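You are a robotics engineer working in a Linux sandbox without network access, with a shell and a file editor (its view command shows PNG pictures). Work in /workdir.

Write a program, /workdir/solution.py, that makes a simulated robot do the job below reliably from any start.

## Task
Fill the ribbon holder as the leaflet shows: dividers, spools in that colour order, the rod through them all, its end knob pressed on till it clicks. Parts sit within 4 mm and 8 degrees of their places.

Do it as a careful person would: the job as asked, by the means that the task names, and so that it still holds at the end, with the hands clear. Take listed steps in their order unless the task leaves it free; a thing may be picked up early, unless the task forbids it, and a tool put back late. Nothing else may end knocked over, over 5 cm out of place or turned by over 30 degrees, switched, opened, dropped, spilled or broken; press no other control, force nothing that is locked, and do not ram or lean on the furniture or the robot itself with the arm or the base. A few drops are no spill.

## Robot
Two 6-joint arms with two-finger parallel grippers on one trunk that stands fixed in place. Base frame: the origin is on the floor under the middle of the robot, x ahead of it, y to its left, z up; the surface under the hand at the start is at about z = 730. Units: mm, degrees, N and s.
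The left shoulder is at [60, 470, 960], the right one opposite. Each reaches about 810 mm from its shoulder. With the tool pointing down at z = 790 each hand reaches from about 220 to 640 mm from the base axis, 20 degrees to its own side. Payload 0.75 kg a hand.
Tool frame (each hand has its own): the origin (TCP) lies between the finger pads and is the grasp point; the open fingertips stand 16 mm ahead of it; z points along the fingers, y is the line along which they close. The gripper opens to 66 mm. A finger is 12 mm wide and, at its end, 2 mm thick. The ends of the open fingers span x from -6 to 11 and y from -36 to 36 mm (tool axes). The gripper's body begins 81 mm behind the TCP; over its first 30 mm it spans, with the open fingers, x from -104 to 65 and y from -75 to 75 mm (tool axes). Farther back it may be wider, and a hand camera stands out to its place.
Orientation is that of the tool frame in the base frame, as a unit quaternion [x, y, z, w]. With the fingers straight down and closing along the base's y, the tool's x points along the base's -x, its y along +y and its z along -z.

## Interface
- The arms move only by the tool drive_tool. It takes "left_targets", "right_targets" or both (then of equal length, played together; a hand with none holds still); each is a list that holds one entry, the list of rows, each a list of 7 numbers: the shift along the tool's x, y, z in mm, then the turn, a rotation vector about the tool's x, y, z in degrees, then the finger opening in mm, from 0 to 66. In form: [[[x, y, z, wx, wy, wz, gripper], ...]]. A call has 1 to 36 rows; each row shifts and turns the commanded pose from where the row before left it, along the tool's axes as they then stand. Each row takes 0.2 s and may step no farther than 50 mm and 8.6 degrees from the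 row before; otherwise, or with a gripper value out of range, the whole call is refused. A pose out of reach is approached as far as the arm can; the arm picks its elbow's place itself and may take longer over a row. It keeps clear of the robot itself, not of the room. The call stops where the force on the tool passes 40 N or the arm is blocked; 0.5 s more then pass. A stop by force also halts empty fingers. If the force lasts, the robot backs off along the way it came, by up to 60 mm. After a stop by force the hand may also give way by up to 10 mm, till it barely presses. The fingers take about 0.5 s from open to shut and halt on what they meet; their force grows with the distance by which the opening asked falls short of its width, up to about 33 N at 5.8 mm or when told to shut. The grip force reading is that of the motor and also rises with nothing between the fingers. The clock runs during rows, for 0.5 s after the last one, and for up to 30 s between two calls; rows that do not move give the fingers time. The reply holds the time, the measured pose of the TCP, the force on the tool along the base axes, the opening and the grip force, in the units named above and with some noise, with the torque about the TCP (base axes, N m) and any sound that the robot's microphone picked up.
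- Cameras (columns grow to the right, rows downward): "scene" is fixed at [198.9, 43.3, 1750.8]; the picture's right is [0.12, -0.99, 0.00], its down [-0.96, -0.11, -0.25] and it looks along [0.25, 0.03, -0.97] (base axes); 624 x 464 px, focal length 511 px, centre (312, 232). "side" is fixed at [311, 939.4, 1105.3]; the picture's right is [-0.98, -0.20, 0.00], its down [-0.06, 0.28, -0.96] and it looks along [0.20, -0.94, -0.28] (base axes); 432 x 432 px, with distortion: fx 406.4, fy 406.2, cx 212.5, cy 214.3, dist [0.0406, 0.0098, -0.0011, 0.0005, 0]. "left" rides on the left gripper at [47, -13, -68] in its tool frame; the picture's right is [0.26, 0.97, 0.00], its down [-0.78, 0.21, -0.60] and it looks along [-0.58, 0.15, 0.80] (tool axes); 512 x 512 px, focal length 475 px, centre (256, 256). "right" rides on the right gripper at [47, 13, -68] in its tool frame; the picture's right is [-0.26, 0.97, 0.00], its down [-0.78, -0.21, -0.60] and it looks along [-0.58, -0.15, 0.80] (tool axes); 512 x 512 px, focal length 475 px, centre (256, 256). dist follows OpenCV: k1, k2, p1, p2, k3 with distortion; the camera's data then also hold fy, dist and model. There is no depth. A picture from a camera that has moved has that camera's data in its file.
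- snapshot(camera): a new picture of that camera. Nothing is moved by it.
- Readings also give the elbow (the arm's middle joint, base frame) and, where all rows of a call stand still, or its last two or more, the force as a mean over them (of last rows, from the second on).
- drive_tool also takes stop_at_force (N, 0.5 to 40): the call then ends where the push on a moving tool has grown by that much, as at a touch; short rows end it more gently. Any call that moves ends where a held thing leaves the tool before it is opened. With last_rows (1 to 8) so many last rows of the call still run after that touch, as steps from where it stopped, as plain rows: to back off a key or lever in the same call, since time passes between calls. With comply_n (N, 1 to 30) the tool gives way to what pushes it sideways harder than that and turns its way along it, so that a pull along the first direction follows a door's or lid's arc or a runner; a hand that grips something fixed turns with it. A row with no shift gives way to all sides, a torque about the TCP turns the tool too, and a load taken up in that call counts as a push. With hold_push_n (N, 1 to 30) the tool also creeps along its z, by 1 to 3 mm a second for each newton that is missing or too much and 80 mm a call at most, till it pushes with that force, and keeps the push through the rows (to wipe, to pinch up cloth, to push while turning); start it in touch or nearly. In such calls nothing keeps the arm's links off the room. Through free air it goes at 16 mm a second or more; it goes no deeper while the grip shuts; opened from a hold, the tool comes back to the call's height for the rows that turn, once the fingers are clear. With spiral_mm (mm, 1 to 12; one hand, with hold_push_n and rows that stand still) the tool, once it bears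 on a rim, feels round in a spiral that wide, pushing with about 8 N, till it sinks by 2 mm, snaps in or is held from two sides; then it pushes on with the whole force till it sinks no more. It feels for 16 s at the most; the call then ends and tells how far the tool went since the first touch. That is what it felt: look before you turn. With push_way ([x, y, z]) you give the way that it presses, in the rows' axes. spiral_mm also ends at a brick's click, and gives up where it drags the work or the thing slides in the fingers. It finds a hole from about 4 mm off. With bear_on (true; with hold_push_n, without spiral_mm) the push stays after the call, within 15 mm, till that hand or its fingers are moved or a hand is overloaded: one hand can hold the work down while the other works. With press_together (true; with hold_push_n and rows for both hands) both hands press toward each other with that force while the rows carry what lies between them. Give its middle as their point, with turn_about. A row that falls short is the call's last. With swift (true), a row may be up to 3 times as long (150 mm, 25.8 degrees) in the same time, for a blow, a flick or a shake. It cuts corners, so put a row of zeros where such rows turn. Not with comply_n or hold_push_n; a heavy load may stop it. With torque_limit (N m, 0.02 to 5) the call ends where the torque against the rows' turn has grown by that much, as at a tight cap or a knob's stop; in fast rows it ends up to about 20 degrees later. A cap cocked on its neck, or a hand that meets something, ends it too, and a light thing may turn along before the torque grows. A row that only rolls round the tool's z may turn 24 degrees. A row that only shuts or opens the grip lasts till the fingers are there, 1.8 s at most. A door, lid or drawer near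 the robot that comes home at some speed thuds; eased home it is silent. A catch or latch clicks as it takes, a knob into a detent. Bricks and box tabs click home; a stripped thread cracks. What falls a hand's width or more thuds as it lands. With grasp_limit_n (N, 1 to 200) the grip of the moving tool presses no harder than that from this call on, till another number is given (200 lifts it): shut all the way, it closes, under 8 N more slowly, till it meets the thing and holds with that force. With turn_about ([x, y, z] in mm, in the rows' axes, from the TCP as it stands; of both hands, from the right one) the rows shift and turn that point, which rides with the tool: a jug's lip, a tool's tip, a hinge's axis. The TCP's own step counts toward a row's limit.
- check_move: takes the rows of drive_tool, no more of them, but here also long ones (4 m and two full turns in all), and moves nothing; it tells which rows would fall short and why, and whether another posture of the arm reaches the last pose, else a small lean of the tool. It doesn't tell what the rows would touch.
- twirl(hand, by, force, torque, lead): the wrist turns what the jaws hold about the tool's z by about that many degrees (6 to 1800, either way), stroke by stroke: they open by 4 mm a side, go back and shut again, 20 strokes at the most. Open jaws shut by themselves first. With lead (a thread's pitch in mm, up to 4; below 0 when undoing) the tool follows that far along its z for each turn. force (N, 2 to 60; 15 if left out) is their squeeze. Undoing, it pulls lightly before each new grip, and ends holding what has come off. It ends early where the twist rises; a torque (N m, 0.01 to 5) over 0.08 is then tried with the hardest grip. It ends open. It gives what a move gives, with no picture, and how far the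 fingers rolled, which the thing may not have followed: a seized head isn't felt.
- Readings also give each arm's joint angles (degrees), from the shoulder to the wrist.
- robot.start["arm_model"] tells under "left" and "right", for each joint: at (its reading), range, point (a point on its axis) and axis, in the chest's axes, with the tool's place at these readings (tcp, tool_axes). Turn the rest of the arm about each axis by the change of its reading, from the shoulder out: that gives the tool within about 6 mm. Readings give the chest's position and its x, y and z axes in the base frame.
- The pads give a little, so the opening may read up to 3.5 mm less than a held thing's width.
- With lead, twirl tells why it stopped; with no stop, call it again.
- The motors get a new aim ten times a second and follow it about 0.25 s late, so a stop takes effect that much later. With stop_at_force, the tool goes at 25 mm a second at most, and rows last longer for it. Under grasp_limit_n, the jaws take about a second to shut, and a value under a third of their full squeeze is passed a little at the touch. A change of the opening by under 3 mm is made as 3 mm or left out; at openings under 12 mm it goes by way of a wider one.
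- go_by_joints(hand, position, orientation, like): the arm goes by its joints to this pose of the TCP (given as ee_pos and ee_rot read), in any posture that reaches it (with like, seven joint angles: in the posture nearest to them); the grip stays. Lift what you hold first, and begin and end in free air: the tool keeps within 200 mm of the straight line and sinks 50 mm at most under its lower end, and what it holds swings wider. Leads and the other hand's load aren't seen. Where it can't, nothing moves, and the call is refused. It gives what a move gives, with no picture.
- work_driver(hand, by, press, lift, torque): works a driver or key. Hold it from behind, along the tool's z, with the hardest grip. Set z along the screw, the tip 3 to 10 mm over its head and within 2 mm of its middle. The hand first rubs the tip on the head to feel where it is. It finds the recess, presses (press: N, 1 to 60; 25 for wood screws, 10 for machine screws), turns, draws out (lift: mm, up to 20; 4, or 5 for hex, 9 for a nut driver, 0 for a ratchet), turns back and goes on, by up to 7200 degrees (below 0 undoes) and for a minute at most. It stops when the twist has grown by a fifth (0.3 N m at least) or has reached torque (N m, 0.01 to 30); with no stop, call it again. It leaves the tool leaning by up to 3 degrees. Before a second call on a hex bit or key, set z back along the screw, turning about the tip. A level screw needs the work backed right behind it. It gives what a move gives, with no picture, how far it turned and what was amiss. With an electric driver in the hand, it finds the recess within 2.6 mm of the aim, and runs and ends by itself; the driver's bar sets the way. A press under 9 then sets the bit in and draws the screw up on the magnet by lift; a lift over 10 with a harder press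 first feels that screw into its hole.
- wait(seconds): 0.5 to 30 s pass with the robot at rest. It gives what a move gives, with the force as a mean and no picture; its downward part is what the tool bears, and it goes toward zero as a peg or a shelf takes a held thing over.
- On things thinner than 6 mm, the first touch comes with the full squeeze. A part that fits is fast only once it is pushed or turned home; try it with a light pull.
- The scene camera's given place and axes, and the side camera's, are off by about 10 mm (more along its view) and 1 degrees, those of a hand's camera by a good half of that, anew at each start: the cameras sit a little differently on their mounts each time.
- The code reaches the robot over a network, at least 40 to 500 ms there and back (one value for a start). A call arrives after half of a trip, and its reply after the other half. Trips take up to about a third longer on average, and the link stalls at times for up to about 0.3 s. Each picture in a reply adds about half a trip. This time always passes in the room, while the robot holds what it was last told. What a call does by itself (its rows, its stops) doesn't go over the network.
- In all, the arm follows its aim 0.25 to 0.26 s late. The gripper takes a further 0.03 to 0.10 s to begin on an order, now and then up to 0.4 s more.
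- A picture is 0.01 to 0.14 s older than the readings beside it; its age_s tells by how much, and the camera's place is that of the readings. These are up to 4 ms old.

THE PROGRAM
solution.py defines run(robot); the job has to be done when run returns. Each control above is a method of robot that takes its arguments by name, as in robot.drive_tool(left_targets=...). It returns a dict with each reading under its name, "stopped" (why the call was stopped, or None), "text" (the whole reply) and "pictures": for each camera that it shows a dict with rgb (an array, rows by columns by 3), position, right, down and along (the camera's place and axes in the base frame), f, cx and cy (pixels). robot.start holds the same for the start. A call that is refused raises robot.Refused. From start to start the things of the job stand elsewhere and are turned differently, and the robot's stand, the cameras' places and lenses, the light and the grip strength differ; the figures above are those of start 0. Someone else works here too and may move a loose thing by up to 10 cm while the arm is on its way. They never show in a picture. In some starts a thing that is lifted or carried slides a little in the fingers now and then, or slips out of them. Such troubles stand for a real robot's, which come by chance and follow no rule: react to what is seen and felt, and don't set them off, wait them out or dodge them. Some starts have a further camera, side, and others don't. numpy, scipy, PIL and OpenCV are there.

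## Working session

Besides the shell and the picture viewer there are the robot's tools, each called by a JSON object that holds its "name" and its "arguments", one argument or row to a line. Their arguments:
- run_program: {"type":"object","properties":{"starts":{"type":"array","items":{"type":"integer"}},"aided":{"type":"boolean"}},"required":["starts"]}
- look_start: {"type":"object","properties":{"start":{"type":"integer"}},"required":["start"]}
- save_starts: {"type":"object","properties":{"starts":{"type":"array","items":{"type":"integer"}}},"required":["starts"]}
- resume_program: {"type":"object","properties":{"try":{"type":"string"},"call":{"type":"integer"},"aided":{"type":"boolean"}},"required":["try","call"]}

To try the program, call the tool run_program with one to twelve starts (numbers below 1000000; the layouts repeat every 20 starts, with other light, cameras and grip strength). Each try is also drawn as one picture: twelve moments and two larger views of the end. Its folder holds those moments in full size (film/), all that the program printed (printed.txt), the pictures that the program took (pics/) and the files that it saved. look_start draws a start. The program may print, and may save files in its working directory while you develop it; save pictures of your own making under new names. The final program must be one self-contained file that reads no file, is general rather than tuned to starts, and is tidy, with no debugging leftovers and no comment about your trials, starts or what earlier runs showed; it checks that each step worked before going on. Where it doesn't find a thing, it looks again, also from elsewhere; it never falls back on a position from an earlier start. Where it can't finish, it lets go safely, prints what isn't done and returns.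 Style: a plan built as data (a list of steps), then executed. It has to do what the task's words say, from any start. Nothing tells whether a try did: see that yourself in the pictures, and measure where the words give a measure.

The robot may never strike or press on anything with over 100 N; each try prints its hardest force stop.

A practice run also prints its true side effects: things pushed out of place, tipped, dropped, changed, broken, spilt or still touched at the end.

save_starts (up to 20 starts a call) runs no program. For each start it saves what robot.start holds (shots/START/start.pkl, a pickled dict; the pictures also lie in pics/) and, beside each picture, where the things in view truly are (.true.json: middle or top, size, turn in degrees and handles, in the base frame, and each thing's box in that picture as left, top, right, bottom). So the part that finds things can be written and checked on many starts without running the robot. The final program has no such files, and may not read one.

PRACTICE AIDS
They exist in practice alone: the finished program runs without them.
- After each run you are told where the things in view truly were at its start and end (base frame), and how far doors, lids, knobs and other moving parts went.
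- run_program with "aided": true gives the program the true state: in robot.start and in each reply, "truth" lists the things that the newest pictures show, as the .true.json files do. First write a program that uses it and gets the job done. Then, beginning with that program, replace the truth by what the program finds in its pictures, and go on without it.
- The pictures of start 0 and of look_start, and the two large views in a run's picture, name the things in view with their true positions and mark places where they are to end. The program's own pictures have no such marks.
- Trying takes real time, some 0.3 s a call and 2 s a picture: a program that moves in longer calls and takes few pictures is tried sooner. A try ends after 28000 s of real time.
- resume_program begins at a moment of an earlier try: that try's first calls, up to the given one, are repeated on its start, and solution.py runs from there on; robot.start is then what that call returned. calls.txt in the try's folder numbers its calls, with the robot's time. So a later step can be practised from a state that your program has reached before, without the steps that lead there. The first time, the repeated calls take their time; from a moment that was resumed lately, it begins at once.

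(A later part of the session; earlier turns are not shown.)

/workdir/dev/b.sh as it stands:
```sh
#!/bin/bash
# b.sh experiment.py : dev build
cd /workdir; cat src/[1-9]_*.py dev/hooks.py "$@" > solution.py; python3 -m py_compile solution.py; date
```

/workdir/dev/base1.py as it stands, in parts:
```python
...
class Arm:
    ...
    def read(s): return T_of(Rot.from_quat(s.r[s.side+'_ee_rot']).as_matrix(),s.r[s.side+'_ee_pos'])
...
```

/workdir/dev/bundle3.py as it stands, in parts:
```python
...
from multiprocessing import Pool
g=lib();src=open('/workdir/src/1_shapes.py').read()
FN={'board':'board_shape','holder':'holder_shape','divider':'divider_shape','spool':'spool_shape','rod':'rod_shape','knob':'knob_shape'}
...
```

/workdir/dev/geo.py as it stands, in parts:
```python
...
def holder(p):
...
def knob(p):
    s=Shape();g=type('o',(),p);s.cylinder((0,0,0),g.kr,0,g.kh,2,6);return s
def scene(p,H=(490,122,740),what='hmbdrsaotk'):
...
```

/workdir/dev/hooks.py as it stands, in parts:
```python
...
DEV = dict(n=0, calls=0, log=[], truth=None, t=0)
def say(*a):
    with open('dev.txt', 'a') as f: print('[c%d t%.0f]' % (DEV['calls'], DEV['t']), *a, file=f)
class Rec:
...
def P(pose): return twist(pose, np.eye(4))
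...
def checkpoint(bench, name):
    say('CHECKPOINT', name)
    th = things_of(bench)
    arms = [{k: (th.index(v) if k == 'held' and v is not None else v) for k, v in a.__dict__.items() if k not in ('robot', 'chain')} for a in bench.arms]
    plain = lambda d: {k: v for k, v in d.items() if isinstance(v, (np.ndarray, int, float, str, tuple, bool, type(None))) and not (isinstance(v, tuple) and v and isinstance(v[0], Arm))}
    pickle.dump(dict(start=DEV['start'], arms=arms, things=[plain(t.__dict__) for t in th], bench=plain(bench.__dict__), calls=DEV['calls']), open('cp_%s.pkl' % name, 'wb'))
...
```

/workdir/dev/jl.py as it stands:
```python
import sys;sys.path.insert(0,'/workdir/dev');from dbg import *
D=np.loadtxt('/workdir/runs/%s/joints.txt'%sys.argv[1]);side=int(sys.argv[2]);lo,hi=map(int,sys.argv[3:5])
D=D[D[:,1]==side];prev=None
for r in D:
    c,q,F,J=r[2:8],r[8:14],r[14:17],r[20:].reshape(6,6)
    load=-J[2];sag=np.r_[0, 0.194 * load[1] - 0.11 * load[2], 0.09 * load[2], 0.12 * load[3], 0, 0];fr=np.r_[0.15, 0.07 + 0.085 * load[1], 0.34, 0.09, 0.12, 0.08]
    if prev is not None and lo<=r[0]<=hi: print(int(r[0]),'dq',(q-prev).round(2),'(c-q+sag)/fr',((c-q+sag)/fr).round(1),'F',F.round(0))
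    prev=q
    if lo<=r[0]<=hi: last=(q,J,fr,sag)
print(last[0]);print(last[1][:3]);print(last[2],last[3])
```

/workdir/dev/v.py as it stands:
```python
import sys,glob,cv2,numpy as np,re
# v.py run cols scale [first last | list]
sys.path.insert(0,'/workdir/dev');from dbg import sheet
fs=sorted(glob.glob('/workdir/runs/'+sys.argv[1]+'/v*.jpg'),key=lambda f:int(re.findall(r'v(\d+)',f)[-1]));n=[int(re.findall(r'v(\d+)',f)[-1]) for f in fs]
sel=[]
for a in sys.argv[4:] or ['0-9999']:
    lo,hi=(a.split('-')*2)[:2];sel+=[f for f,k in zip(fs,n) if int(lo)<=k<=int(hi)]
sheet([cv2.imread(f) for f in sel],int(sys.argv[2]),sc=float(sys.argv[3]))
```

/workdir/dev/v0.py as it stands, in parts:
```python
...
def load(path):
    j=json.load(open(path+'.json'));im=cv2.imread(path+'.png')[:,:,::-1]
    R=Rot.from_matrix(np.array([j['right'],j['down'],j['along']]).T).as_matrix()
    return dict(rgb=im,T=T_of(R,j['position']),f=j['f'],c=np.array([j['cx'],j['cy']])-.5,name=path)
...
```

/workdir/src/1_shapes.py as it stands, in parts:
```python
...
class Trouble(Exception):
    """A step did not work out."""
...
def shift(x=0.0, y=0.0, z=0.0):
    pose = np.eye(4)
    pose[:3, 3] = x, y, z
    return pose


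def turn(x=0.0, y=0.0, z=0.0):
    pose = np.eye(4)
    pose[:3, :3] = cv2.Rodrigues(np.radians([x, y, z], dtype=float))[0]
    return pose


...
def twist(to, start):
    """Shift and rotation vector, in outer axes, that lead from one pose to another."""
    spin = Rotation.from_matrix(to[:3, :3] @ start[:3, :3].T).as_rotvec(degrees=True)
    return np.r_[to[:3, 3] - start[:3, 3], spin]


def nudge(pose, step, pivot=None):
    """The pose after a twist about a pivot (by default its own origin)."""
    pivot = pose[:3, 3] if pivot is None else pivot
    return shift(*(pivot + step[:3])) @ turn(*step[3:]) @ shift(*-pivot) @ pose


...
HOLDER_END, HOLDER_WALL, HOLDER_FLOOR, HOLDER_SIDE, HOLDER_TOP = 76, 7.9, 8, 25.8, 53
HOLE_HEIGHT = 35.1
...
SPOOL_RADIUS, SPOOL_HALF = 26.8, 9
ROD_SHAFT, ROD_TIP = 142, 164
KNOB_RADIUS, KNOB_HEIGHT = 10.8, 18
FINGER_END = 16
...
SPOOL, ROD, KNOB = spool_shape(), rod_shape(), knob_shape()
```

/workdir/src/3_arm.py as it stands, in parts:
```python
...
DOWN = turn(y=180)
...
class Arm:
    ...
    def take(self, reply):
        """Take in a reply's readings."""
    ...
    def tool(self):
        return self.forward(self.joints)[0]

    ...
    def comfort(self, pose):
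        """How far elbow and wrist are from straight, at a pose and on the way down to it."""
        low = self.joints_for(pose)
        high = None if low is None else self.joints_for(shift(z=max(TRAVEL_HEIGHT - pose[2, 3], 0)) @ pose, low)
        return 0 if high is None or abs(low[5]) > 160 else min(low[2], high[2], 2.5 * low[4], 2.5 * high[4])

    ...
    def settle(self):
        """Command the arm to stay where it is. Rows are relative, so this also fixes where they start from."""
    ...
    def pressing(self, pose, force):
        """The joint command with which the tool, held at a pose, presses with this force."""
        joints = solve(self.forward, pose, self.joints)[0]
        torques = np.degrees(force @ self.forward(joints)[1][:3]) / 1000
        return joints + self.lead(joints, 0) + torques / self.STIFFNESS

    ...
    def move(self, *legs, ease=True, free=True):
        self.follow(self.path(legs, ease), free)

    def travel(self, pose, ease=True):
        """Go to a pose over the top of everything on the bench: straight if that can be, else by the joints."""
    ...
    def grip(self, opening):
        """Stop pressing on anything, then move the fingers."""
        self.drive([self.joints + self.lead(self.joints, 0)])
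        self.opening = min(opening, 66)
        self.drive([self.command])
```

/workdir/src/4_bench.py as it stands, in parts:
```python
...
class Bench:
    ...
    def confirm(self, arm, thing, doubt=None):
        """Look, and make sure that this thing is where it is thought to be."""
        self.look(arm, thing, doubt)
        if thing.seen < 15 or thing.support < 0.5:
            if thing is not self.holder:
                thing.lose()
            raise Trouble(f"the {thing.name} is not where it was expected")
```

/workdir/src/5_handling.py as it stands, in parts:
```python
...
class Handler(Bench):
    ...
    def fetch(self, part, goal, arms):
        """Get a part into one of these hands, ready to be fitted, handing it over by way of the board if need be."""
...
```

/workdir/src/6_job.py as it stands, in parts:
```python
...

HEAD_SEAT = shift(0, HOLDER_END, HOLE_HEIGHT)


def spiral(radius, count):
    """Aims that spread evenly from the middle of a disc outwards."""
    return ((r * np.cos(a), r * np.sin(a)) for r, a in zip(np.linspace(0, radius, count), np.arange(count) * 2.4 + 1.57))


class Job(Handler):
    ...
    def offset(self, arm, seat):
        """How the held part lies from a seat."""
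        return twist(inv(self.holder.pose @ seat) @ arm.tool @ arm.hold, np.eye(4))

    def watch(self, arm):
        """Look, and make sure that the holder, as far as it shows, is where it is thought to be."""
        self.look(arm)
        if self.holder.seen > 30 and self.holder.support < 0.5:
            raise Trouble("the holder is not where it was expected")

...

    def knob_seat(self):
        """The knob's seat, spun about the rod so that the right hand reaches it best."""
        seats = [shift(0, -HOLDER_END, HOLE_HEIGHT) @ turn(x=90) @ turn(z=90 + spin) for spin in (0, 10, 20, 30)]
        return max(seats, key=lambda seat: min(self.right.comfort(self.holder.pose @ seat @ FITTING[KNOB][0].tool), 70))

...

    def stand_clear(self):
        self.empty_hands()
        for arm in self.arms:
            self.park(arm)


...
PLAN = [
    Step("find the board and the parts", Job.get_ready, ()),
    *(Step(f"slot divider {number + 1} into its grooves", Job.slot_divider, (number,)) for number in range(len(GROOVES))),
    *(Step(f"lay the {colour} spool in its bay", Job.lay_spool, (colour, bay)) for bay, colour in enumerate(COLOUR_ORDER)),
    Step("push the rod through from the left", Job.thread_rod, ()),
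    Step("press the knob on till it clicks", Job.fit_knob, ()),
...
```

```bash
cd /workdir; cp -r src src_021; python3 - <<'EOF'
import re
s=open('src/6_job.py').read()
a=s.index("    def knob_seat(self):"); b=s.index("    def stand_clear(self):")
new='''    def end_seat(self, arm):
        """The frame on a hand's end of the holder: z points out along the rod, x is spun to suit the arm."""
        side = 1 if arm is self.left else -1
        seats = [shift(0, side * HOLDER_END, HOLE_HEIGHT) @ turn(x=-90 * side) @ turn(z=-side * (90 + spin))
                 for spin in (0, 10, 20, 30)]
        return max(seats, key=lambda seat: min(arm.comfort(self.holder.pose @ seat @ shift(z=15) @ POKE), 70))

    def creep(self, arm, seat, tool, aim, outs):
        """Bring a tool pose along a seat's axis through these distances, correcting its sideways miss at each."""
        trim = np.zeros(2)
        for number, out in enumerate(outs):
            if number % 2 == 0:
                self.watch(arm)
            arm.move((self.holder.pose @ seat @ shift(*aim - trim, out) @ tool(), 3), free=False)
            reached = (inv(self.holder.pose @ seat) @ arm.tool @ inv(tool()))[:3, 3]
            say('  creep', out, np.array(aim), reached, 'trim', trim, arm.force)  #dev
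            trim += 0.7 * (reached[:2] - aim)
        return reached[2]

    def touch_end(self, arm, part, height):
        """Set the shut fingertips against the middle of the rod's head or of the knob."""
        seat = self.end_seat(arm)
        arm.opening = 66
        approach = self.holder.pose @ seat @ shift(z=height + 25) @ POKE
        if norm(twist(approach, arm.tool)[:3]) > 45:
            arm.travel(shift(z=20) @ approach)
            self.watch(arm)
        arm.move((approach, 8))
        self.confirm(arm, part, (0.7, 3, 0.7, 1, 0, 1))
        out = (inv(self.holder.pose @ seat) @ part.pose)[2, 3] + height
        say('  end', part.name, P(inv(self.holder.pose @ seat) @ part.pose))  #dev
        arm.grip(0)
        self.creep(arm, seat, lambda: POKE, (0, 0), (out + 12, out + 8, out + 4, height - 1))

    def knob_gap(self):
        """How far the knob, as last seen, is from home on the rod; infinite if it is not on the rod."""
        if self.knob.pose is None:
            return np.inf
        off = inv(self.holder.pose @ self.end_seat(self.right)) @ self.knob.pose
        return off[2, 3] if norm(off[:2, 3]) < 4 and off[2, 2] > 0.95 and abs(off[2, 3]) < 12 else np.inf

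    def fit_knob(self):
        try:
            if self.knob_gap() == np.inf:
                self.start_knob()
            else:
                self.touch_end(self.left, self.rod, HEAD_HEIGHT)
            checkpoint(self, 'started')  #dev
            self.knob.rides_on = self.holder.name
            self.touch_end(self.right, self.knob, KNOB_HEIGHT)
            clicked = self.press()
        finally:
            for arm in self.arms:
                self.back_off(arm)
        self.right.grip(66)
        self.confirm(self.right, self.knob, (1, 2, 1, 1, 0, 1))
        say('SEATED knob', self.knob_gap(), self.knob.seen, self.knob.support, 'holder', P(self.holder.pose))  #dev
        if self.knob_gap() > (3.5 if clicked else 1.5):
            raise Trouble("the knob did not click home")

    def back_off(self, arm):
        """Draw a hand that is at its end of the holder back along the rod."""
        seat = self.holder.pose @ self.end_seat(arm)
        if norm(arm.tool[:3, 3] - seat[:3, 3]) < 50:
            arm.move((shift(*25 * seat[:3, 2]) @ arm.tool, 5), free=False)

    def start_knob(self):
        """Slip the knob over the rod's tip, while the left hand keeps the rod home."""
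        left, right, seat = self.left, self.right, self.end_seat(self.right)

        def along(out):
            return self.holder.pose @ seat @ shift(z=out) @ inv(right.hold)

        self.fetch(self.knob, self.holder.pose @ seat, [right])
        right.travel(shift(z=25) @ along(50))
        self.watch(right)
        right.move((along(30), 8))
        self.touch_end(left, self.rod, HEAD_HEIGHT)
        checkpoint(self, 'both')  #dev
        backing = left.tool
        for aim in spiral(3, 10):
            out = self.creep(right, seat, lambda: inv(right.hold), aim, (26, 23, 20, 17, 14.5, 6))
            left.take(right.reply)
            out += twist(backing, left.tool)[:3] @ self.holder.pose[:3, 1] * -1
            say('  KNOB', np.array(aim), 'out %.1f' % out, twist(left.tool, backing))  #dev
            if out < 9:
                break
            right.move((along(29), 4), free=False)
            left.move((backing, 2), free=False)
        else:
            raise Trouble("the knob does not go onto the rod")
        right.move((shift(*(out - 2) * self.holder.pose[:3, 1]) @ right.tool, 2), free=False)
        say('  lip', self.offset(right, seat))  #dev
        self.knob.pose, right.held = right.tool @ right.hold, None
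        right.grip(right.width + 14)

    def press(self):
        """Press the hands toward each other along the rod, ever harder; tells whether the knob clicked."""
        axis = self.holder.pose[:3, 1]
        anchors = [arm.tool for arm in self.arms]
        trims = np.zeros((2, 6))  # against sideways drift, for each newton
        for force in (9, 14, 19, 24, 28, 32, 36, 40, 44):
            aims = [nudge(anchor, -force * trim) for anchor, trim in zip(anchors, trims)]
            heard = self.push(aims, force * axis)
            drifts = np.array([twist(arm.tool, anchor) for arm, anchor in zip(self.arms, anchors)])
            say('  PRESS', force, heard, *drifts, 'closed %.1f' % ((drifts[1] - drifts[0])[:3] @ axis), self.left.force, self.right.force)  #dev
            drifts[:, :3] -= np.outer(drifts[:, :3] @ axis, axis)
            clicked = "snap" in heard or "click" in heard
            if clicked or norm(drifts[:, :3], axis=1).max() > 7:
                break
            if force < 20:
                trims += 0.8 * drifts / force
            else:
                self.push(anchors, 3 * axis)
        self.push(anchors, axis)
        say('  eased', *[twist(arm.tool, anchor) for arm, anchor in zip(self.arms, anchors)])  #dev
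        return clicked

    def push(self, poses, force):
        """Let the right hand press with this force and the left against it; returns what was heard."""
        commands = [np.linspace(arm.command, arm.pressing(pose, way * force), 5)[1:]
                    for arm, pose, way in zip(self.arms, poses, (-1, 1))]
        rows = [arm.rows(commands) for arm, commands in zip(self.arms, commands)]
        for own, other in (rows, rows[::-1]):
            own += [[0] * 6 + own[-1][6:]] * (len(other) - len(own))
        reply = self.robot.drive_tool(left_targets=rows[:1], right_targets=rows[1:])
        for arm in self.arms:
            arm.take(reply)
            if reply["stopped"]:
                arm.settle()
        return str(reply.get("heard", ""))

'''
s=s[:a]+new+s[b:]
s=s.replace('''HEAD_SEAT = shift(0, HOLDER_END, HOLE_HEIGHT)
''','''HEAD_SEAT = shift(0, HOLDER_END, HOLE_HEIGHT)
POKE = turn(y=35) @ DOWN @ shift(x=5, z=-FINGER_END)  # the tool with the corner of its fingertips on a face that looks along z
''')
open('src/6_job.py','w').write(s)
s=open('src/1_shapes.py').read()
s=s.replace("ROD_SHAFT, ROD_TIP = 142, 164","HEAD_HEIGHT, ROD_SHAFT, ROD_TIP = 18, 142, 164")
open('src/1_shapes.py','w').write(s)
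EOF
cat > dev/knob.py <<'EOF'

import traceback
PLAN[1:10] = []
_run = run
def run(robot):
    DEV['keep'] = 1
    try: _run(Rec(robot))
    except Exception: say(traceback.format_exc()); print('CRASH', traceback.format_exc()[-300:])
EOF
python3 - <<'EOF'
import json,glob
for f in glob.glob('/workdir/shots/0/pics/*scene.true.json')+glob.glob('/workdir/shots/0/*scene.true.json'):
    d=json.load(open(f))
    for t in (d if isinstance(d,list) else d.get('things',d)):
        if 'rod' in str(t.get('name')) or 'knob' in str(t.get('name')): print(t)
EOF
dev/b.sh dev/knob.py
```

```text
{'name': 'spool rod', 'centre': [360.0, 324.0, 757.0], 'size': [22.0, 22.0, 182.0], 'yaw': -179.0, 'tilt': 90, 'foot_top_z': [746.0, 768.0], 'box': [140, 250, 186, 262]}
{'name': 'end knob', 'centre': [346.0, 133.0, 748.0], 'size': [22.0, 22.0, 18.0], 'yaw': 7.0, 'tilt': 0, 'foot_top_z': [739.0, 757.0], 'box': [277, 274, 289, 284]}
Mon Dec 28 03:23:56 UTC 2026
```

{"name": "run_program", "arguments": {
  "starts": [14,12,6,10],
  "aided": true
}}

```text
start 14: the program ran to its end; ended at 428 s after 208 calls; force stops 0; side effects: none; picture: runs/023_start14/film.png
truly, at the start (base frame, mm): ribbon spool middle [330.0, -125.0, 765.0], turned 0.0 degrees; ribbon spool middle [330.0, -281.0, 765.0], turned 0.0 degrees; ribbon spool middle [330.0, -229.0, 765.0], turned 0.0 degrees; ribbon spool middle [330.0, -73.0, 765.0], turned 0.0 degrees; ribbon spool middle [330.0, -177.0, 765.0], turned 0.0 degrees; divider middle [480.0, -168.0, 759.0], turned -90.0 degrees; divider middle [480.0, -208.0, 759.0], turned -90.0 degrees; divider middle [480.0, -248.0, 759.0], turned -90.0 degrees; divider middle [480.0, -288.0, 759.0], turned -90.0 degrees; spool rod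 middle [310.0, 224.0, 757.0], turned -179.0 degrees; end knob middle [320.0, 21.0, 748.0], turned 38.0 degrees; ribbon holder middle [440.0, 22.0, 767.0], turned -90.0 degrees; ribbon work board middle [400.0, 22.0, 744.0], turned -90.0 degrees; ribbon holder leaflet middle [741.0, 42.0, 863.0], turned -97.0 degrees
truly, at the end (base frame, mm): ribbon spool middle [330.0, -125.0, 765.0], turned 0.0 degrees; ribbon spool middle [330.0, -281.0, 765.0], turned 0.0 degrees; ribbon spool middle [330.0, -229.0, 765.0], turned 0.0 degrees; ribbon spool middle [330.0, -73.0, 765.0], turned 0.0 degrees; ribbon spool middle [330.0, -177.0, 765.0], turned 0.0 degrees; divider middle [480.0, -168.0, 759.0], turned -90.0 degrees; divider middle [480.0, -208.0, 759.0], turned -90.0 degrees; divider middle [480.0, -248.0, 759.0], turned -90.0 degrees; divider middle [480.0, -288.0, 759.0], turned -90.0 degrees; spool rod middle [437.0, 24.0, 774.0], turned -161.0 degrees; end knob middle [320.0, 21.0, 748.0], turned 38.0 degrees; leaf pane middle [396.0, 508.0, 739.0], turned 0.0 degrees; leaf pane middle [502.0, 496.0, 739.0], turned 144.0 degrees; leaf pane middle [621.0, 512.0, 740.0], turned 86.0 degrees
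Trying to press the knob on till it clicks: the fingers did not get round the knob.
Trying to press the knob on till it clicks: the fingers did not get round the knob.
Trying to press the knob on till it clicks: the fingers did not get round the knob.
Trying to press the knob on till it clicks: the fingers did not get round the knob.
Trying to press the knob on till it clicks: the fingers did not get round the knob.
Trying to press the knob on till it clicks: the fingers did not get round the knob.
Not done: press the knob on till it clicks.

start 12: the program ran to its end; ended at 415 s after 218 calls; force stops 0; side effects: none; picture: runs/023_start12/film.png
truly, at the start (base frame, mm): ribbon spool middle [380.0, 25.0, 765.0], turned 0.0 degrees; ribbon spool middle [380.0, -131.0, 765.0], turned 0.0 degrees; ribbon spool middle [380.0, -79.0, 765.0], turned 0.0 degrees; ribbon spool middle [380.0, 77.0, 765.0], turned 0.0 degrees; ribbon spool middle [380.0, -27.0, 765.0], turned 0.0 degrees; divider middle [530.0, -18.0, 759.0], turned -90.0 degrees; divider middle [530.0, -58.0, 759.0], turned -90.0 degrees; divider middle [530.0, -98.0, 759.0], turned -90.0 degrees; divider middle [530.0, -138.0, 759.0], turned -90.0 degrees; spool rod middle [360.0, 374.0, 757.0], turned -179.0 degrees; end knob middle [402.0, 276.0, 748.0], turned -127.0 degrees; ribbon work board middle [450.0, 172.0, 744.0], turned -90.0 degrees; ribbon holder middle [490.0, 172.0, 767.0], turned -90.0 degrees
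truly, at the end (base frame, mm): ribbon spool middle [380.0, 25.0, 765.0], turned 0.0 degrees; ribbon spool middle [380.0, -131.0, 765.0], turned 0.0 degrees; ribbon spool middle [380.0, -79.0, 765.0], turned 0.0 degrees; ribbon spool middle [380.0, 77.0, 765.0], turned 0.0 degrees; ribbon spool middle [380.0, -27.0, 765.0], turned 0.0 degrees; divider middle [530.0, -18.0, 759.0], turned -90.0 degrees; divider middle [530.0, -58.0, 759.0], turned -90.0 degrees; divider middle [530.0, -98.0, 759.0], turned -90.0 degrees; divider middle [530.0, -138.0, 759.0], turned -90.0 degrees; spool rod middle [494.0, 172.0, 774.0], turned -165.0 degrees; end knob middle [313.0, -2.0, 748.0], turned -147.0 degrees; leaf pane middle [446.0, 658.0, 739.0], turned 0.0 degrees; leaf pane middle [444.0, 742.0, 739.0], turned -94.0 degrees; leaf pane middle [552.0, 646.0, 739.0], turned 144.0 degrees; ribbon work board middle [450.0, 172.0, 744.0], turned -90.0 degrees
Trying to press the knob on till it clicks: the fingers did not get round the knob.
Trying to press the knob on till it clicks: the fingers did not get round the knob.
Trying to press the knob on till it clicks: the fingers did not get round the knob.
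Trying to press the knob on till it clicks: the fingers did not get round the knob.
Trying to press the knob on till it clicks: the fingers did not get round the knob.
Trying to press the knob on till it clicks: the fingers did not get round the knob.
Not done: press the knob on till it clicks.

start 6: the program ran to its end; ended at 512 s after 300 calls; force stops 0; side effects: none; picture: runs/023_start6/film.png
truly, at the start (base frame, mm): ribbon spool middle [380.0, -75.0, 765.0], turned 0.0 degrees; ribbon spool middle [380.0, -231.0, 765.0], turned 0.0 degrees; ribbon spool middle [380.0, -179.0, 765.0], turned 0.0 degrees; ribbon spool middle [380.0, -23.0, 765.0], turned 0.0 degrees; ribbon spool middle [380.0, -127.0, 765.0], turned 0.0 degrees; divider middle [530.0, -118.0, 759.0], turned -90.0 degrees; divider middle [530.0, -158.0, 759.0], turned -90.0 degrees; divider middle [530.0, -198.0, 759.0], turned -90.0 degrees; divider middle [530.0, -238.0, 759.0], turned -90.0 degrees; spool rod middle [360.0, 274.0, 757.0], turned -179.0 degrees; end knob middle [350.0, 47.0, 748.0], turned 52.0 degrees; ribbon work board middle [450.0, 72.0, 744.0], turned -90.0 degrees; ribbon holder middle [490.0, 72.0, 767.0], turned -90.0 degrees
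truly, at the end (base frame, mm): ribbon spool middle [380.0, -75.0, 765.0], turned 0.0 degrees; ribbon spool middle [380.0, -231.0, 766.0], turned 180.0 degrees; ribbon spool middle [380.0, -179.0, 766.0], turned 180.0 degrees; ribbon spool middle [380.0, -23.0, 766.0], turned 180.0 degrees; ribbon spool middle [380.0, -127.0, 766.0], turned -22.0 degrees; divider middle [530.0, -118.0, 759.0], turned -90.0 degrees; divider middle [530.0, -158.0, 759.0], turned -90.0 degrees; divider middle [530.0, -198.0, 759.0], turned -90.0 degrees; divider middle [530.0, -238.0, 759.0], turned -90.0 degrees; spool rod middle [472.0, 58.0, 774.0], turned 176.0 degrees; end knob middle [313.0, 23.0, 748.0], turned -73.0 degrees; leaf pane middle [446.0, 558.0, 739.0], turned 0.0 degrees; leaf pane middle [444.0, 642.0, 739.0], turned -94.0 degrees; leaf pane middle [552.0, 546.0, 739.0], turned 144.0 degrees; leaf pane middle [545.0, 624.0, 739.0], turned 38.0 degrees
truly, parts that move: card mailer right inner wall turns from 90 (shut) to 0 (open) degrees: 0 at the start, 0 to 0 on the way, 0 at the end
Trying to press the knob on till it clicks: the knob did not click home.
Trying to press the knob on till it clicks: the knob did not click home.
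Trying to press the knob on till it clicks: the knob is not where it was expected.
Trying to press the knob on till it clicks: the knob is not where it was expected.
Trying to press the knob on till it clicks: the fingers did not get round the knob.
Trying to press the knob on till it clicks: the fingers did not get round the knob.
Not done: press the knob on till it clicks.

start 10: the program ran to its end; ended at 591 s after 303 calls; force stops 0; side effects: none; picture: runs/023_start10/film.png
truly, at the start (base frame, mm): ribbon spool middle [330.0, -175.0, 765.0], turned 0.0 degrees; ribbon spool middle [330.0, -331.0, 765.0], turned 0.0 degrees; ribbon spool middle [330.0, -279.0, 765.0], turned 0.0 degrees; ribbon spool middle [330.0, -123.0, 765.0], turned 0.0 degrees; ribbon spool middle [330.0, -227.0, 765.0], turned 0.0 degrees; divider middle [480.0, -218.0, 759.0], turned -90.0 degrees; divider middle [480.0, -258.0, 759.0], turned -90.0 degrees; divider middle [480.0, -298.0, 759.0], turned -90.0 degrees; divider middle [480.0, -338.0, 759.0], turned -90.0 degrees; spool rod middle [310.0, 174.0, 757.0], turned -179.0 degrees; end knob middle [348.0, -66.0, 748.0], turned 163.0 degrees; ribbon holder middle [440.0, -28.0, 767.0], turned -90.0 degrees; ribbon work board middle [400.0, -28.0, 744.0], turned -90.0 degrees; ribbon holder leaflet middle [717.0, 8.0, 863.0], turned -86.0 degrees
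truly, at the end (base frame, mm): ribbon spool middle [330.0, -175.0, 765.0], turned 0.0 degrees; ribbon spool middle [330.0, -331.0, 765.0], turned 0.0 degrees; ribbon spool middle [330.0, -279.0, 765.0], turned 0.0 degrees; ribbon spool middle [330.0, -123.0, 765.0], turned 0.0 degrees; ribbon spool middle [330.0, -227.0, 765.0], turned 0.0 degrees; divider middle [480.0, -218.0, 759.0], turned -90.0 degrees; divider middle [480.0, -258.0, 759.0], turned -90.0 degrees; divider middle [480.0, -298.0, 759.0], turned -90.0 degrees; divider middle [480.0, -338.0, 759.0], turned -90.0 degrees; spool rod middle [416.0, -24.0, 774.0], turned -7.0 degrees; end knob middle [264.0, -7.0, 748.0], turned -115.0 degrees; leaf pane middle [396.0, 458.0, 739.0], turned 0.0 degrees; leaf pane middle [394.0, 542.0, 739.0], turned -94.0 degrees; leaf pane middle [495.0, 524.0, 739.0], turned 38.0 degrees; leaf pane middle [502.0, 446.0, 739.0], turned 144.0 degrees; leaf frame middle [510.0, 708.0, 736.0], turned -90.0 degrees
Trying to press the knob on till it clicks: the knob did not click home.
Trying to press the knob on till it clicks: the knob is not where it was expected.
Trying to press the knob on till it clicks: the fingers did not get round the knob.
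Trying to press the knob on till it clicks: the fingers did not get round the knob.
Trying to press the knob on till it clicks: the fingers did not get round the knob.
Trying to press the knob on till it clicks: the fingers did not get round the knob.
Not done: press the knob on till it clicks.
```

```bash
cd /workdir; for s in 14; do echo == $s; awk '/CHECKPOINT thread_rod/{f=1} f' runs/023_start$s/dev.txt | grep -v TEXT | cut -c1-230 | head -40; done;  for s in 6; do echo == $s; awk '/CHECKPOINT thread_rod/{f=1} f' runs/023_start$s/dev.txt | grep -v -E 'TEXT None|look' | cut -c1-200 | head -75; done
```

```text
== 14
[c75 t111] CHECKPOINT thread_rod
[c75 t111] route knob right width 22 open 50 ease 70 tool [-125.1   -3.2   18.3   48.3    8.5 -153.3] grip [ 5.4  0.  18.3  0.  35.   0. ] spot None
[c82 t132]   look r n208 sup0.98 dtool [ 6.9  0.9  3.8  0.   0.  -0.1] board:101/0.97 holder:69/1.00 knob:38/0.95 
[c84 t134]   look r n210 sup0.97 dtool [ 1.6 -0.2 -0.1  0.1  0.1  0. ] board:103/0.96 holder:68/1.00 knob:39/0.95 
[c84 t134]   miss [ 36.2   1.7 -38.7   0.1  -0.3   0.2]
[c86 t137]   look r n209 sup0.98 dtool [ 1.5 -0.4 -0.4  0.1  0.  -0.1] board:100/0.97 holder:69/1.00 knob:40/0.95 
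[c86 t137]   miss [ 36.2   2.9 -39.2  -0.3  -0.4   0.3]
[c88 t140]   look r n208 sup0.99 dtool [ 1.7  0.5 -0.1  0.2 -0.1  0.1] board:99/0.98 holder:70/1.00 knob:39/1.00 
[c88 t140]   miss [ 37.5   1.9 -38.4  -0.3  -0.1   0.1]
[c90 t144]   look r n209 sup0.99 dtool [ 1.4 -0.2 -0.1 -0.   0.  -0.1] board:101/0.98 holder:69/1.00 knob:39/1.00 
[c90 t144]   miss [ 37.3   1.7 -39.6  -0.4  -0.2   0.4]
[c90 t144] TROUBLE press the knob on till it clicks the fingers did not get round the knob
[c95 t158] find_holder [-4.4 -0.5  0.8  0.   0.   2.8] 0.8098732
[c99 t167]   look l n861 sup0.90 dtool [-1.3 -1.7  1.5 -0.  -0.   0.1] board:243/0.96 holder:248/0.85 d1:21/0.80 d2:14/0.21 red:48/0.90 green:229/0.94 rod:58/0.95 
[c99 t167] LOCATE knob [-121.3   -1.2   15. ] [-120.6   -0.4   -0.6    0.2    2.9  -30. ] 37 0.95 1.5
[c99 t167] route knob right width 22 open 50 ease 67 tool [-124.4   -3.4   17.8   42.3   14.3 -145.2] grip [ 5.4  0.  18.3  0.  35.   0. ] spot None
[c105 t187]   look r n125 sup0.95 dtool [ 0.6  0.7  0.4 -0.2 -0.1 -0. ] board:87/0.93 knob:38/1.00 
[c107 t189]   look r n127 sup0.97 dtool [ 1.6  0.  -0.  -0.3 -0.1 -0.1] board:87/0.95 knob:40/1.00 
[c107 t189]   miss [ 24.7  -1.  -34.1  -0.9  -0.5  -0.2]
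[c109 t192]   look r n128 sup0.98 dtool [ 0.9  0.5 -0.5  0.2  0.   0. ] board:87/0.97 knob:41/1.00 
[c109 t192]   miss [ 24.9  -0.3 -33.   -0.7  -0.7  -0.2]
[c111 t195]   look r n136 sup0.97 dtool [ 1.3  0.1 -0.4 -0.1 -0.2 -0.1] board:92/0.96 knob:38/1.00 
[c111 t195]   miss [ 26.    0.1 -34.4  -0.4  -0.2   0. ]
[c113 t198]   look r n130 sup0.96 dtool [ 1.1  0.  -0.4 -0.2 -0.1 -0.1] board:90/0.95 knob:40/1.00 
[c113 t198]   miss [ 25.   -0.4 -33.6  -1.1  -0.3  -0.4]
[c113 t198] TROUBLE press the knob on till it clicks the fingers did not get round the knob
[c118 t212] find_holder [-4.4 -0.5  0.8  0.   0.   2.8] 0.8100269
[c120 t219]   look l n736 sup0.86 dtool [ 0.3 -2.2 -1.3  0.1 -0.2 -0. ] board:227/0.98 holder:395/0.79 green:18/0.67 rod:96/0.92 
[c120 t219] LOCATE knob [-121.3   -1.2   15. ] [-120.3   -1.1   -0.     0.     0.    30. ] 38 0.92 0.0
[c120 t219] route knob right width 22 open 50 ease 70 tool [-125.    -3.8   18.3   45.4   12.2 -143.9] grip [ 5.4  0.  18.3  0.  35.   0. ] spot None
[c126 t239]   look r n160 sup0.99 dtool [ 1.7 -0.3  0.  -0.   0.2 -0.2] board:97/0.98 holder:26/1.00 knob:37/1.00 
[c128 t241]   look r n162 sup0.98 dtool [ 1.9 -0.1 -0.5  0.   0.1 -0. ] board:98/0.99 holder:26/1.00 knob:38/0.95 
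[c128 t241]   miss [ 31.4   1.3 -41.7  -0.2  -0.8  -0.1]
[c130 t244]   look r n166 sup0.99 dtool [ 1.7  0.  -0.4 -0.1  0.1 -0. ] board:97/0.98 holder:31/1.00 knob:38/1.00 
[c130 t244]   miss [ 32.4   1.6 -42.9  -0.4  -0.6   0.1]
[c132 t248]   look r n169 sup0.99 dtool [ 1.6 -0.1 -0.6 -0.   0.1 -0.1] board:98/0.98 holder:34/1.00 knob:37/1.00 
[c132 t248]   miss [ 33.2   2.  -43.6  -0.2  -0.5  -0.1]
[c134 t251]   look r n177 sup0.99 dtool [ 1.   0.9 -0.2  0.3 -0.2 -0. ] board:97/1.00 holder:43/1.00 knob:37/0.97 
[c134 t251]   miss [ 35.4   1.  -44.6   0.    0.1   0.1]
[c134 t251] TROUBLE press the knob on till it clicks the fingers did not get round the knob
== 6
[c71 t94] CHECKPOINT thread_rod
[c71 t94] route knob right width 22 open 50 ease 70 tool [-145.3  -26.5   18.3   48.3    8.5 -153.3] grip [ 5.4  0.  18.3  0.  35.   0. ] spot None
[c80 t118]   miss [ 2.2 -0.9 -0.3 -0.2  0.3  0.1]
[c82 t119]   miss [ 0.9 -0.6 -0.  -0.1  0.  -0. ]
[c84 t121]   gap 20.6 29.3 [-0.2  1.1 -0.3 -0.1 -0.  -0. ]
[c94 t148]   end rod [-0.3  0.1  1.  69.  69.  69.5]
[c98 t152]   creep 30.98764357033899 [0 0] [ 1.3  1.1 31.1] trim [0. 0.] [ 7.  -1.6 -6.3]
[c99 t154]   creep 26.98764357033899 [0 0] [ 0.1  0.  27.4] trim [0.9 0.8] [-5.3  3.1  4.2]
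[c101 t155]   creep 22.98764357033899 [0 0] [-1.   0.1 23.7] trim [1.  0.8] [-6.4  2.   3.5]
[c102 t157]   creep 17 [0 0] [-0.2  1.  19.6] trim [0.3 0.9] [-4.6  2.8  3.2]
[c102 t157] CHECKPOINT both
[c104 t158]   creep 26 [0. 0.] [ 1.2  0.1 25.8] trim [0. 0.] [-6.5 -4.8  3.1]
[c105 t159]   creep 23 [0. 0.] [-0.1  0.5 22.7] trim [0.8 0.1] [-6.1 -5.   4. ]
[c107 t161]   creep 20 [0. 0.] [-0.7  0.9 20.8] trim [0.8 0.5] [-4.1 -2.3  2.7]
[c108 t162]   creep 17 [0. 0.] [ 0.3 -1.5 17. ] trim [0.3 1.1] [-6.8 -4.1  3.3]
[c110 t164]   creep 14.5 [0. 0.] [ 0.6  0.7 13.8] trim [ 0.5 -0. ] [ 6.1  3.4 -4.9]
[c111 t165]   creep 6 [0. 0.] [ 0.  -0.8  6. ] trim [0.9 0.5] [-8.  -5.   3.8]
[c111 t165]   KNOB [0. 0.] out 5.3 [ 1.4 -0.7  0.6 -0.1 -0.1 -0.1]
[c112 t166]   lip [-0.9 -2.4  5.4  0.  -0.1 -0.1]
[c114 t168] CHECKPOINT started
[c116 t170]   end knob [-0.8 -0.8  5.5 -0.9 -0.1 -0.1]
[c120 t174]   creep 35.51637725918401 [0 0] [ 1.5 -0.2 34.7] trim [0. 0.] [-4.1 -3.5  3.2]
[c121 t176]   creep 31.51637725918401 [0 0] [ 0.1  0.4 31.1] trim [ 1.1 -0.1] [-6.3 -5.2  3.5]
[c123 t177]   creep 27.51637725918401 [0 0] [ 0.1  0.4 27.1] trim [1.2 0.2] [-6.2 -4.8  4.8]
[c124 t179]   creep 17 [0 0] [-1.8 -5.2 21.7] trim [1.2 0.4] [-5.8 -7.   3.3]
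[c125 t180]   PRESS 9  [ 1.7  0.1  0.6 -0.1 -0.1  0.3] [ 0.3  0.3  0.1 -0.   0.   0. ] closed 0.2 [ 0.6  7.3 -1.4] [ 3.6 -4.9 -3.3]
[c126 t182]   PRESS 14  [ 0.4 -0.5  1.1 -0.2 -0.  -0.1] [ 0.4  0.7  1.2  0.2 -0.2  0.1] closed 1.2 [ 1.  12.4 -2. ] [ 5.5 -9.6 -3.8]
[c127 t183]   PRESS 19  [-0.6 -0.8  0.9 -0.1 -0.1 -0.4] [ 0.8  0.9  1.6  0.3  0.1 -0.3] closed 1.7 [ 4.  14.  -3.1] [  6.9 -13.1  -3.1]
[c128 t184]   PRESS 24  [-13.2 -19.3   1.5  -0.4   0.5  -2.3] [-15.3  17.4   3.2   0.6   0.2   1.8] closed 36.8 [ 4.8 13.2 -4.3] [  1.5 -14.8  -4.1]
[c129 t186]   eased [-2.  -3.4  0.9 -0.1  0.  -0.5] [-1.6  3.   3.1  0.1 -0.   0.2]
[c134 t192] SEATED knob 2.853016259488925 47 0.7024275 holder [ -7.4  -0.6   0.8   0.    0.  -10.9]
[c134 t192] TROUBLE press the knob on till it clicks the knob did not click home
[c141 t211] find_holder [ -7.3  -2.2   0.8   0.    0.  -11. ] 0.7498632
[c146 t224]   end rod [-0.4  1.   3.6 68.7 68.6 69.6]
[c150 t228]   creep 33.626851224532686 [0 0] [-1.   0.7 34. ] trim [0. 0.] [ 9.7 -2.  -5.4]
[c151 t229]   creep 29.626851224532686 [0 0] [-0.8  0.  29.8] trim [-0.7  0.5] [ 7.5 -1.2 -6.4]
[c153 t231]   creep 25.626851224532686 [0 0] [ 0.4 -0.2 26. ] trim [-1.2  0.5] [ 7.4 -1.2 -5.5]
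[c154 t233]   creep 17 [0 0] [ 0.9  1.  20.1] trim [-1.   0.4] [ 3.1  0.1 -4.3]
[c154 t233] CHECKPOINT started
[c159 t244]   end knob [-1.   0.5  6.4  0.4  0.3 -0.1]
[c163 t248]   creep 36.39020054132469 [0 0] [ 2.4 -1.1 35.8] trim [0. 0.] [ 4.5  3.2 -5.3]
[c164 t249]   creep 32.39020054132469 [0 0] [-0.3  0.2 32.1] trim [ 1.7 -0.7] [-5.6 -4.5  3.6]
[c166 t251]   creep 28.39020054132469 [0 0] [ 0.4 -0.3 27.3] trim [ 1.4 -0.6] [-2.8 -2.5  2.6]
[c167 t252]   creep 17 [0 0] [-3.2 -3.4 21.1] trim [ 1.8 -0.9] [-5.5 -6.3  3.5]
[c168 t254]   PRESS 9  [ 3.2 -0.6  5.2 -0.4 -0.8  0.2] [-0.1  1.1  1.2  0.1 -0.1  0.2] closed 1.0 [3.3 6.8 1. ] [-1.5 -7.6 -1.1]
[c169 t255]   PRESS 14  [ 2.7 -0.7  5.  -0.4 -0.6  0.2] [ 0.7  1.2  1.3  0.2  0.1 -0.1] closed 1.4 [ 5.8 11.2  4.7] [  0.6 -11.7  -3.9]
[c170 t257]   PRESS 19  [ 2.8 -0.8  4.9 -0.3 -0.1  0.4] [ 1.6  1.3  1.9  0.1 -0.1 -0.2] closed 1.8 [ 9.1 14.1  6.9] [ -2.3 -16.9  -3.3]
[c171 t258]   TEXT stopped in row 4 (left hand): the arm was blocked (hand on something outside); the commanded pose is now the measured one ['stopped in row 4 (left hand): the arm was blocked (hand o
[c173 t260]   PRESS 24  [ 1.9  0.   4.7 -0.5  0.6  0.6] [ 2.4 -0.3  1.8 -0.2 -0.1 -0.1] closed -0.2 [-2.1  0.3 -0.9] [-1.1 -0.7 -1.2]
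[c175 t263]   TEXT stopped in row 4 (left hand): the arm was blocked; the commanded pose is now the measured one ['stopped in row 4 (left hand): the arm was blocked; the commanded pose is now the meas
[c177 t265]   PRESS 28  [ -7.  -14.    3.6  -1.    0.8  -1. ] [-6.3  9.5  3.9  0.1 -0.   1.2] closed 23.3 [0.  0.7 0.1] [-0.8 -0.5 -2. ]
[c178 t266]   eased [-1.  -4.3  1.4 -0.4  0.2 -0.4] [ 0.5  4.3  4.8  0.5 -0.4  0.4]
[c183 t273] SEATED knob 7.4804769296737135 53 0.9622642 holder [-26.   -2.    0.8   0.    0.  -12.9]
[c183 t273] TROUBLE press the knob on till it clicks the knob did not click home
[c190 t291] find_holder [-26.8  -7.9   0.8   0.    0.  -12.7] 0.7958035
[c195 t303]   end rod [-0.3 -0.3  0.6 69.4 68.2 70.3]
[c199 t308]   creep 30.57797623782441 [0 0] [-0.7  0.4 30.8] trim [0. 0.] [ 8.8 -1.2 -5.6]
[c200 t309]   creep 26.57797623782441 [0 0] [-0.3 -0.4 27.5] trim [-0.5  0.3] [ 0.4  0.5 -4.4]
[c202 t311]   creep 22.57797623782441 [0 0] [-0.   0.4 22.9] trim [-0.7 -0. ] [ 7.6 -2.8 -5.5]
[c203 t312]   creep 17 [0 0] [ 0.2  1.  20.2] trim [-0.7  0.2] [ 1.1  2.1 -1. ]
[c203 t312] CHECKPOINT started
[c208 t324]   end knob [-0.8  0.5  4.6 -0.8  0.3 -0.1]
[c212 t330]   creep 34.56394222753124 [0 0] [ 1.7 -0.3 33.7] trim [0. 0.] [0.4 0.3 1.4]
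[c213 t331]   creep 30.563942227531243 [0 0] [-0.3 -0.1 30.8] trim [ 1.2 -0.2] [-4.7 -4.6  3.9]
[c215 t332]   creep 26.563942227531243 [0 0] [-0.1  0.3 25.9] trim [ 0.9 -0.3] [-3.7 -4.1  3.5]
[c216 t334]   creep 17 [0 0] [-1.9 -4.3 20.1] trim [ 0.9 -0.1] [-5.8 -7.4  3.5]
[c217 t336]   PRESS 9  [ 2.7  0.4  2.5 -0.2 -0.7  0.1] [-0.1  0.2 -0.2 -0.1  0.1 -0. ] closed -0.8 [ 3.   8.5 -0.1] [-1.9 -8.5 -3.2]
[c218 t337]   PRESS 14  [ 1.1  0.2  1.7 -0.1  0.   0.2] [ 1.4  0.3  1.2  0.3 -0.  -0.2] closed 0.1 [ 6.   9.9 -0.7] [ 0.2 -9.6 -5.1]
[c219 t339]   PRESS 19  [-17.3 -21.6   2.3  -0.5   0.3  -3.1] [-2.2 11.2 12.2  1.1 -1.2  0.9] closed 35.3 [4.6 8.  0.5] [-0.4 -6.6 -3.4]
[c220 t340]   eased [-2.2 -1.9  1.3 -0.2  0.2 -0.4] [ 4.6  3.1 10.9  0.8 -1.2 -0. ]
[c225 t346] TROUBLE press the knob on till it clicks the knob is not where it was expected
[c232 t365] find_holder [-20.1 -19.6   0.8   0.    0.  -21. ] 0.8409862
[c234 t372] LOCATE knob [ -54.6 -111.8   15. ] [ -55.5 -109.4    4.     4.2   -7.7   89.8] 43 0.98 1.5
[c234 t372] route knob right width 22 open 34 ease 70 tool [ -56.9 -113.7   23.4   11.4  -15.3   69.3] grip [ -1.8   0.   19.8   0.  -10.    0. ] spot (array([-178.,  -50.,    0.,    0.,    0.,   20.]
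[c238 t382]   miss [-0.5 -1.1 -1.4  0.1 -0.1  0.1]
```

```bash
cd /workdir; awk '/CHECKPOINT thread_rod/{f=1} f' runs/023_start14/dev.txt | grep TEXT | cut -c1-330 | head -5; sed -n 76,86p runs/023_start14/calls.txt | cut -c1-260;  python3 dev/jl.py 023_start14 0 76 86 | cut -c1-200; python3 - <<'EOF'
import pickle
d=pickle.load(open('/workdir/shots/14/start.pkl','rb'))
print(d['arm_model']['right']); print([k for k in d if k not in('pictures','arm_model')])
EOF
python3 dev/v.py 023_start6 4 0.7 94 116 119 122 134 159 165 183
```

```text
76 117.9 s drive_tool
77 118.9 s drive_tool
78 119.9 s go_by_joints
79 127.9 s drive_tool
80 129.5 s drive_tool
81 131.9 s drive_tool
82 132.1 s snapshot
83 133.9 s drive_tool
84 134.1 s snapshot
85 137.2 s drive_tool
86 137.5 s snapshot
80 dq [ 80.48  50.36 -44.02 -36.15 -23.7  -99.11] (c-q+sag)/fr [ 1.   0.9 -0.2 -1.2 -3.9 -1.9] F [-2. -8. -0.]
81 dq [ -0.04   9.96   4.42  -9.37 -10.89  13.06] (c-q+sag)/fr [  0.4   2.2   1.1 -14.7  -9.4  19.3] F [-1. -1.  5.]
83 dq [ 0.    0.06 -0.1   0.03  0.03 -0.04] (c-q+sag)/fr [  5.6   7.8   3.4 -80.4 -35.7 116.5] F [0. 2. 6.]
85 dq [ 0.09 -0.05 -0.12  0.02  0.65 -0.04] (c-q+sag)/fr [  5.9   8.    3.3 -83.9 -38.6 120. ] F [-1. -1.  3.]
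[ 70.62  39.84  87.24 -44.32  40.84 -91.47]
[[-8.38 -0.89 -2.01 -1.86  0.76 -0.  ]
 [ 4.64 -2.54 -5.71 -0.36 -3.4   0.  ]
 [ 0.   -9.45 -5.29 -1.27 -0.13 -0.  ]]
[0.15 0.87 0.34 0.09 0.12 0.08] [0.   1.25 0.48 0.15 0.   0.  ]
{'at': [28.49, -11.28, 0.0, 98.3, -0.05, 93.77, 28.29], 'range': [[-175.0, 175.0], [-104.0, 70.0], [0.0, 0.0], [2.0, 178.0], [-175.0, 175.0], [-105.0, 126.0], [-175.0, 175.0]], 'point': [[60.0, -470.0, -48.0], [60.0, -470.0, 0.0], [60.0, -470.0, 0.0], [59.8, -470.1, 305.9], [235.3, -374.8, 316.2], [323.1, -327.2, 321.4], [321.8, -328.0, 216.7]], 'axis': [[0.0, 0.0, 1.0], [-0.477, 0.8789, 0.0], [0.0, 0.0, 0.0], [-0.477, 0.8789, 0.0], [0.8777, 0.4764, 0.0519], [-0.477, 0.8789, -0.001], [-0.0118, -0.0075, -0.9999]], 'slides': [False, False, False, False, False, False, False], 'tcp': [320.8, -328.7, 121.7], 'tool_axes': [[-0.9999, -0.0026, 0.0111], [-0.0026, 1.0, -0.0075], [-0.011, -0.0075, -0.9999]]}
['stopped', 'text', 'clock', 'left_ee_pos', 'left_ee_rot', 'left_ft_force', 'left_torque', 'left_opening', 'left_grip_force', 'left_joint angles', 'left_elbow', 'right_ee_pos', 'right_ee_rot', 'right_ft_force', 'right_torque', 'right_opening', 'right_grip_force', 'right_joint angles', 'right_elbow', 'chest position', 'chest axes']
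```

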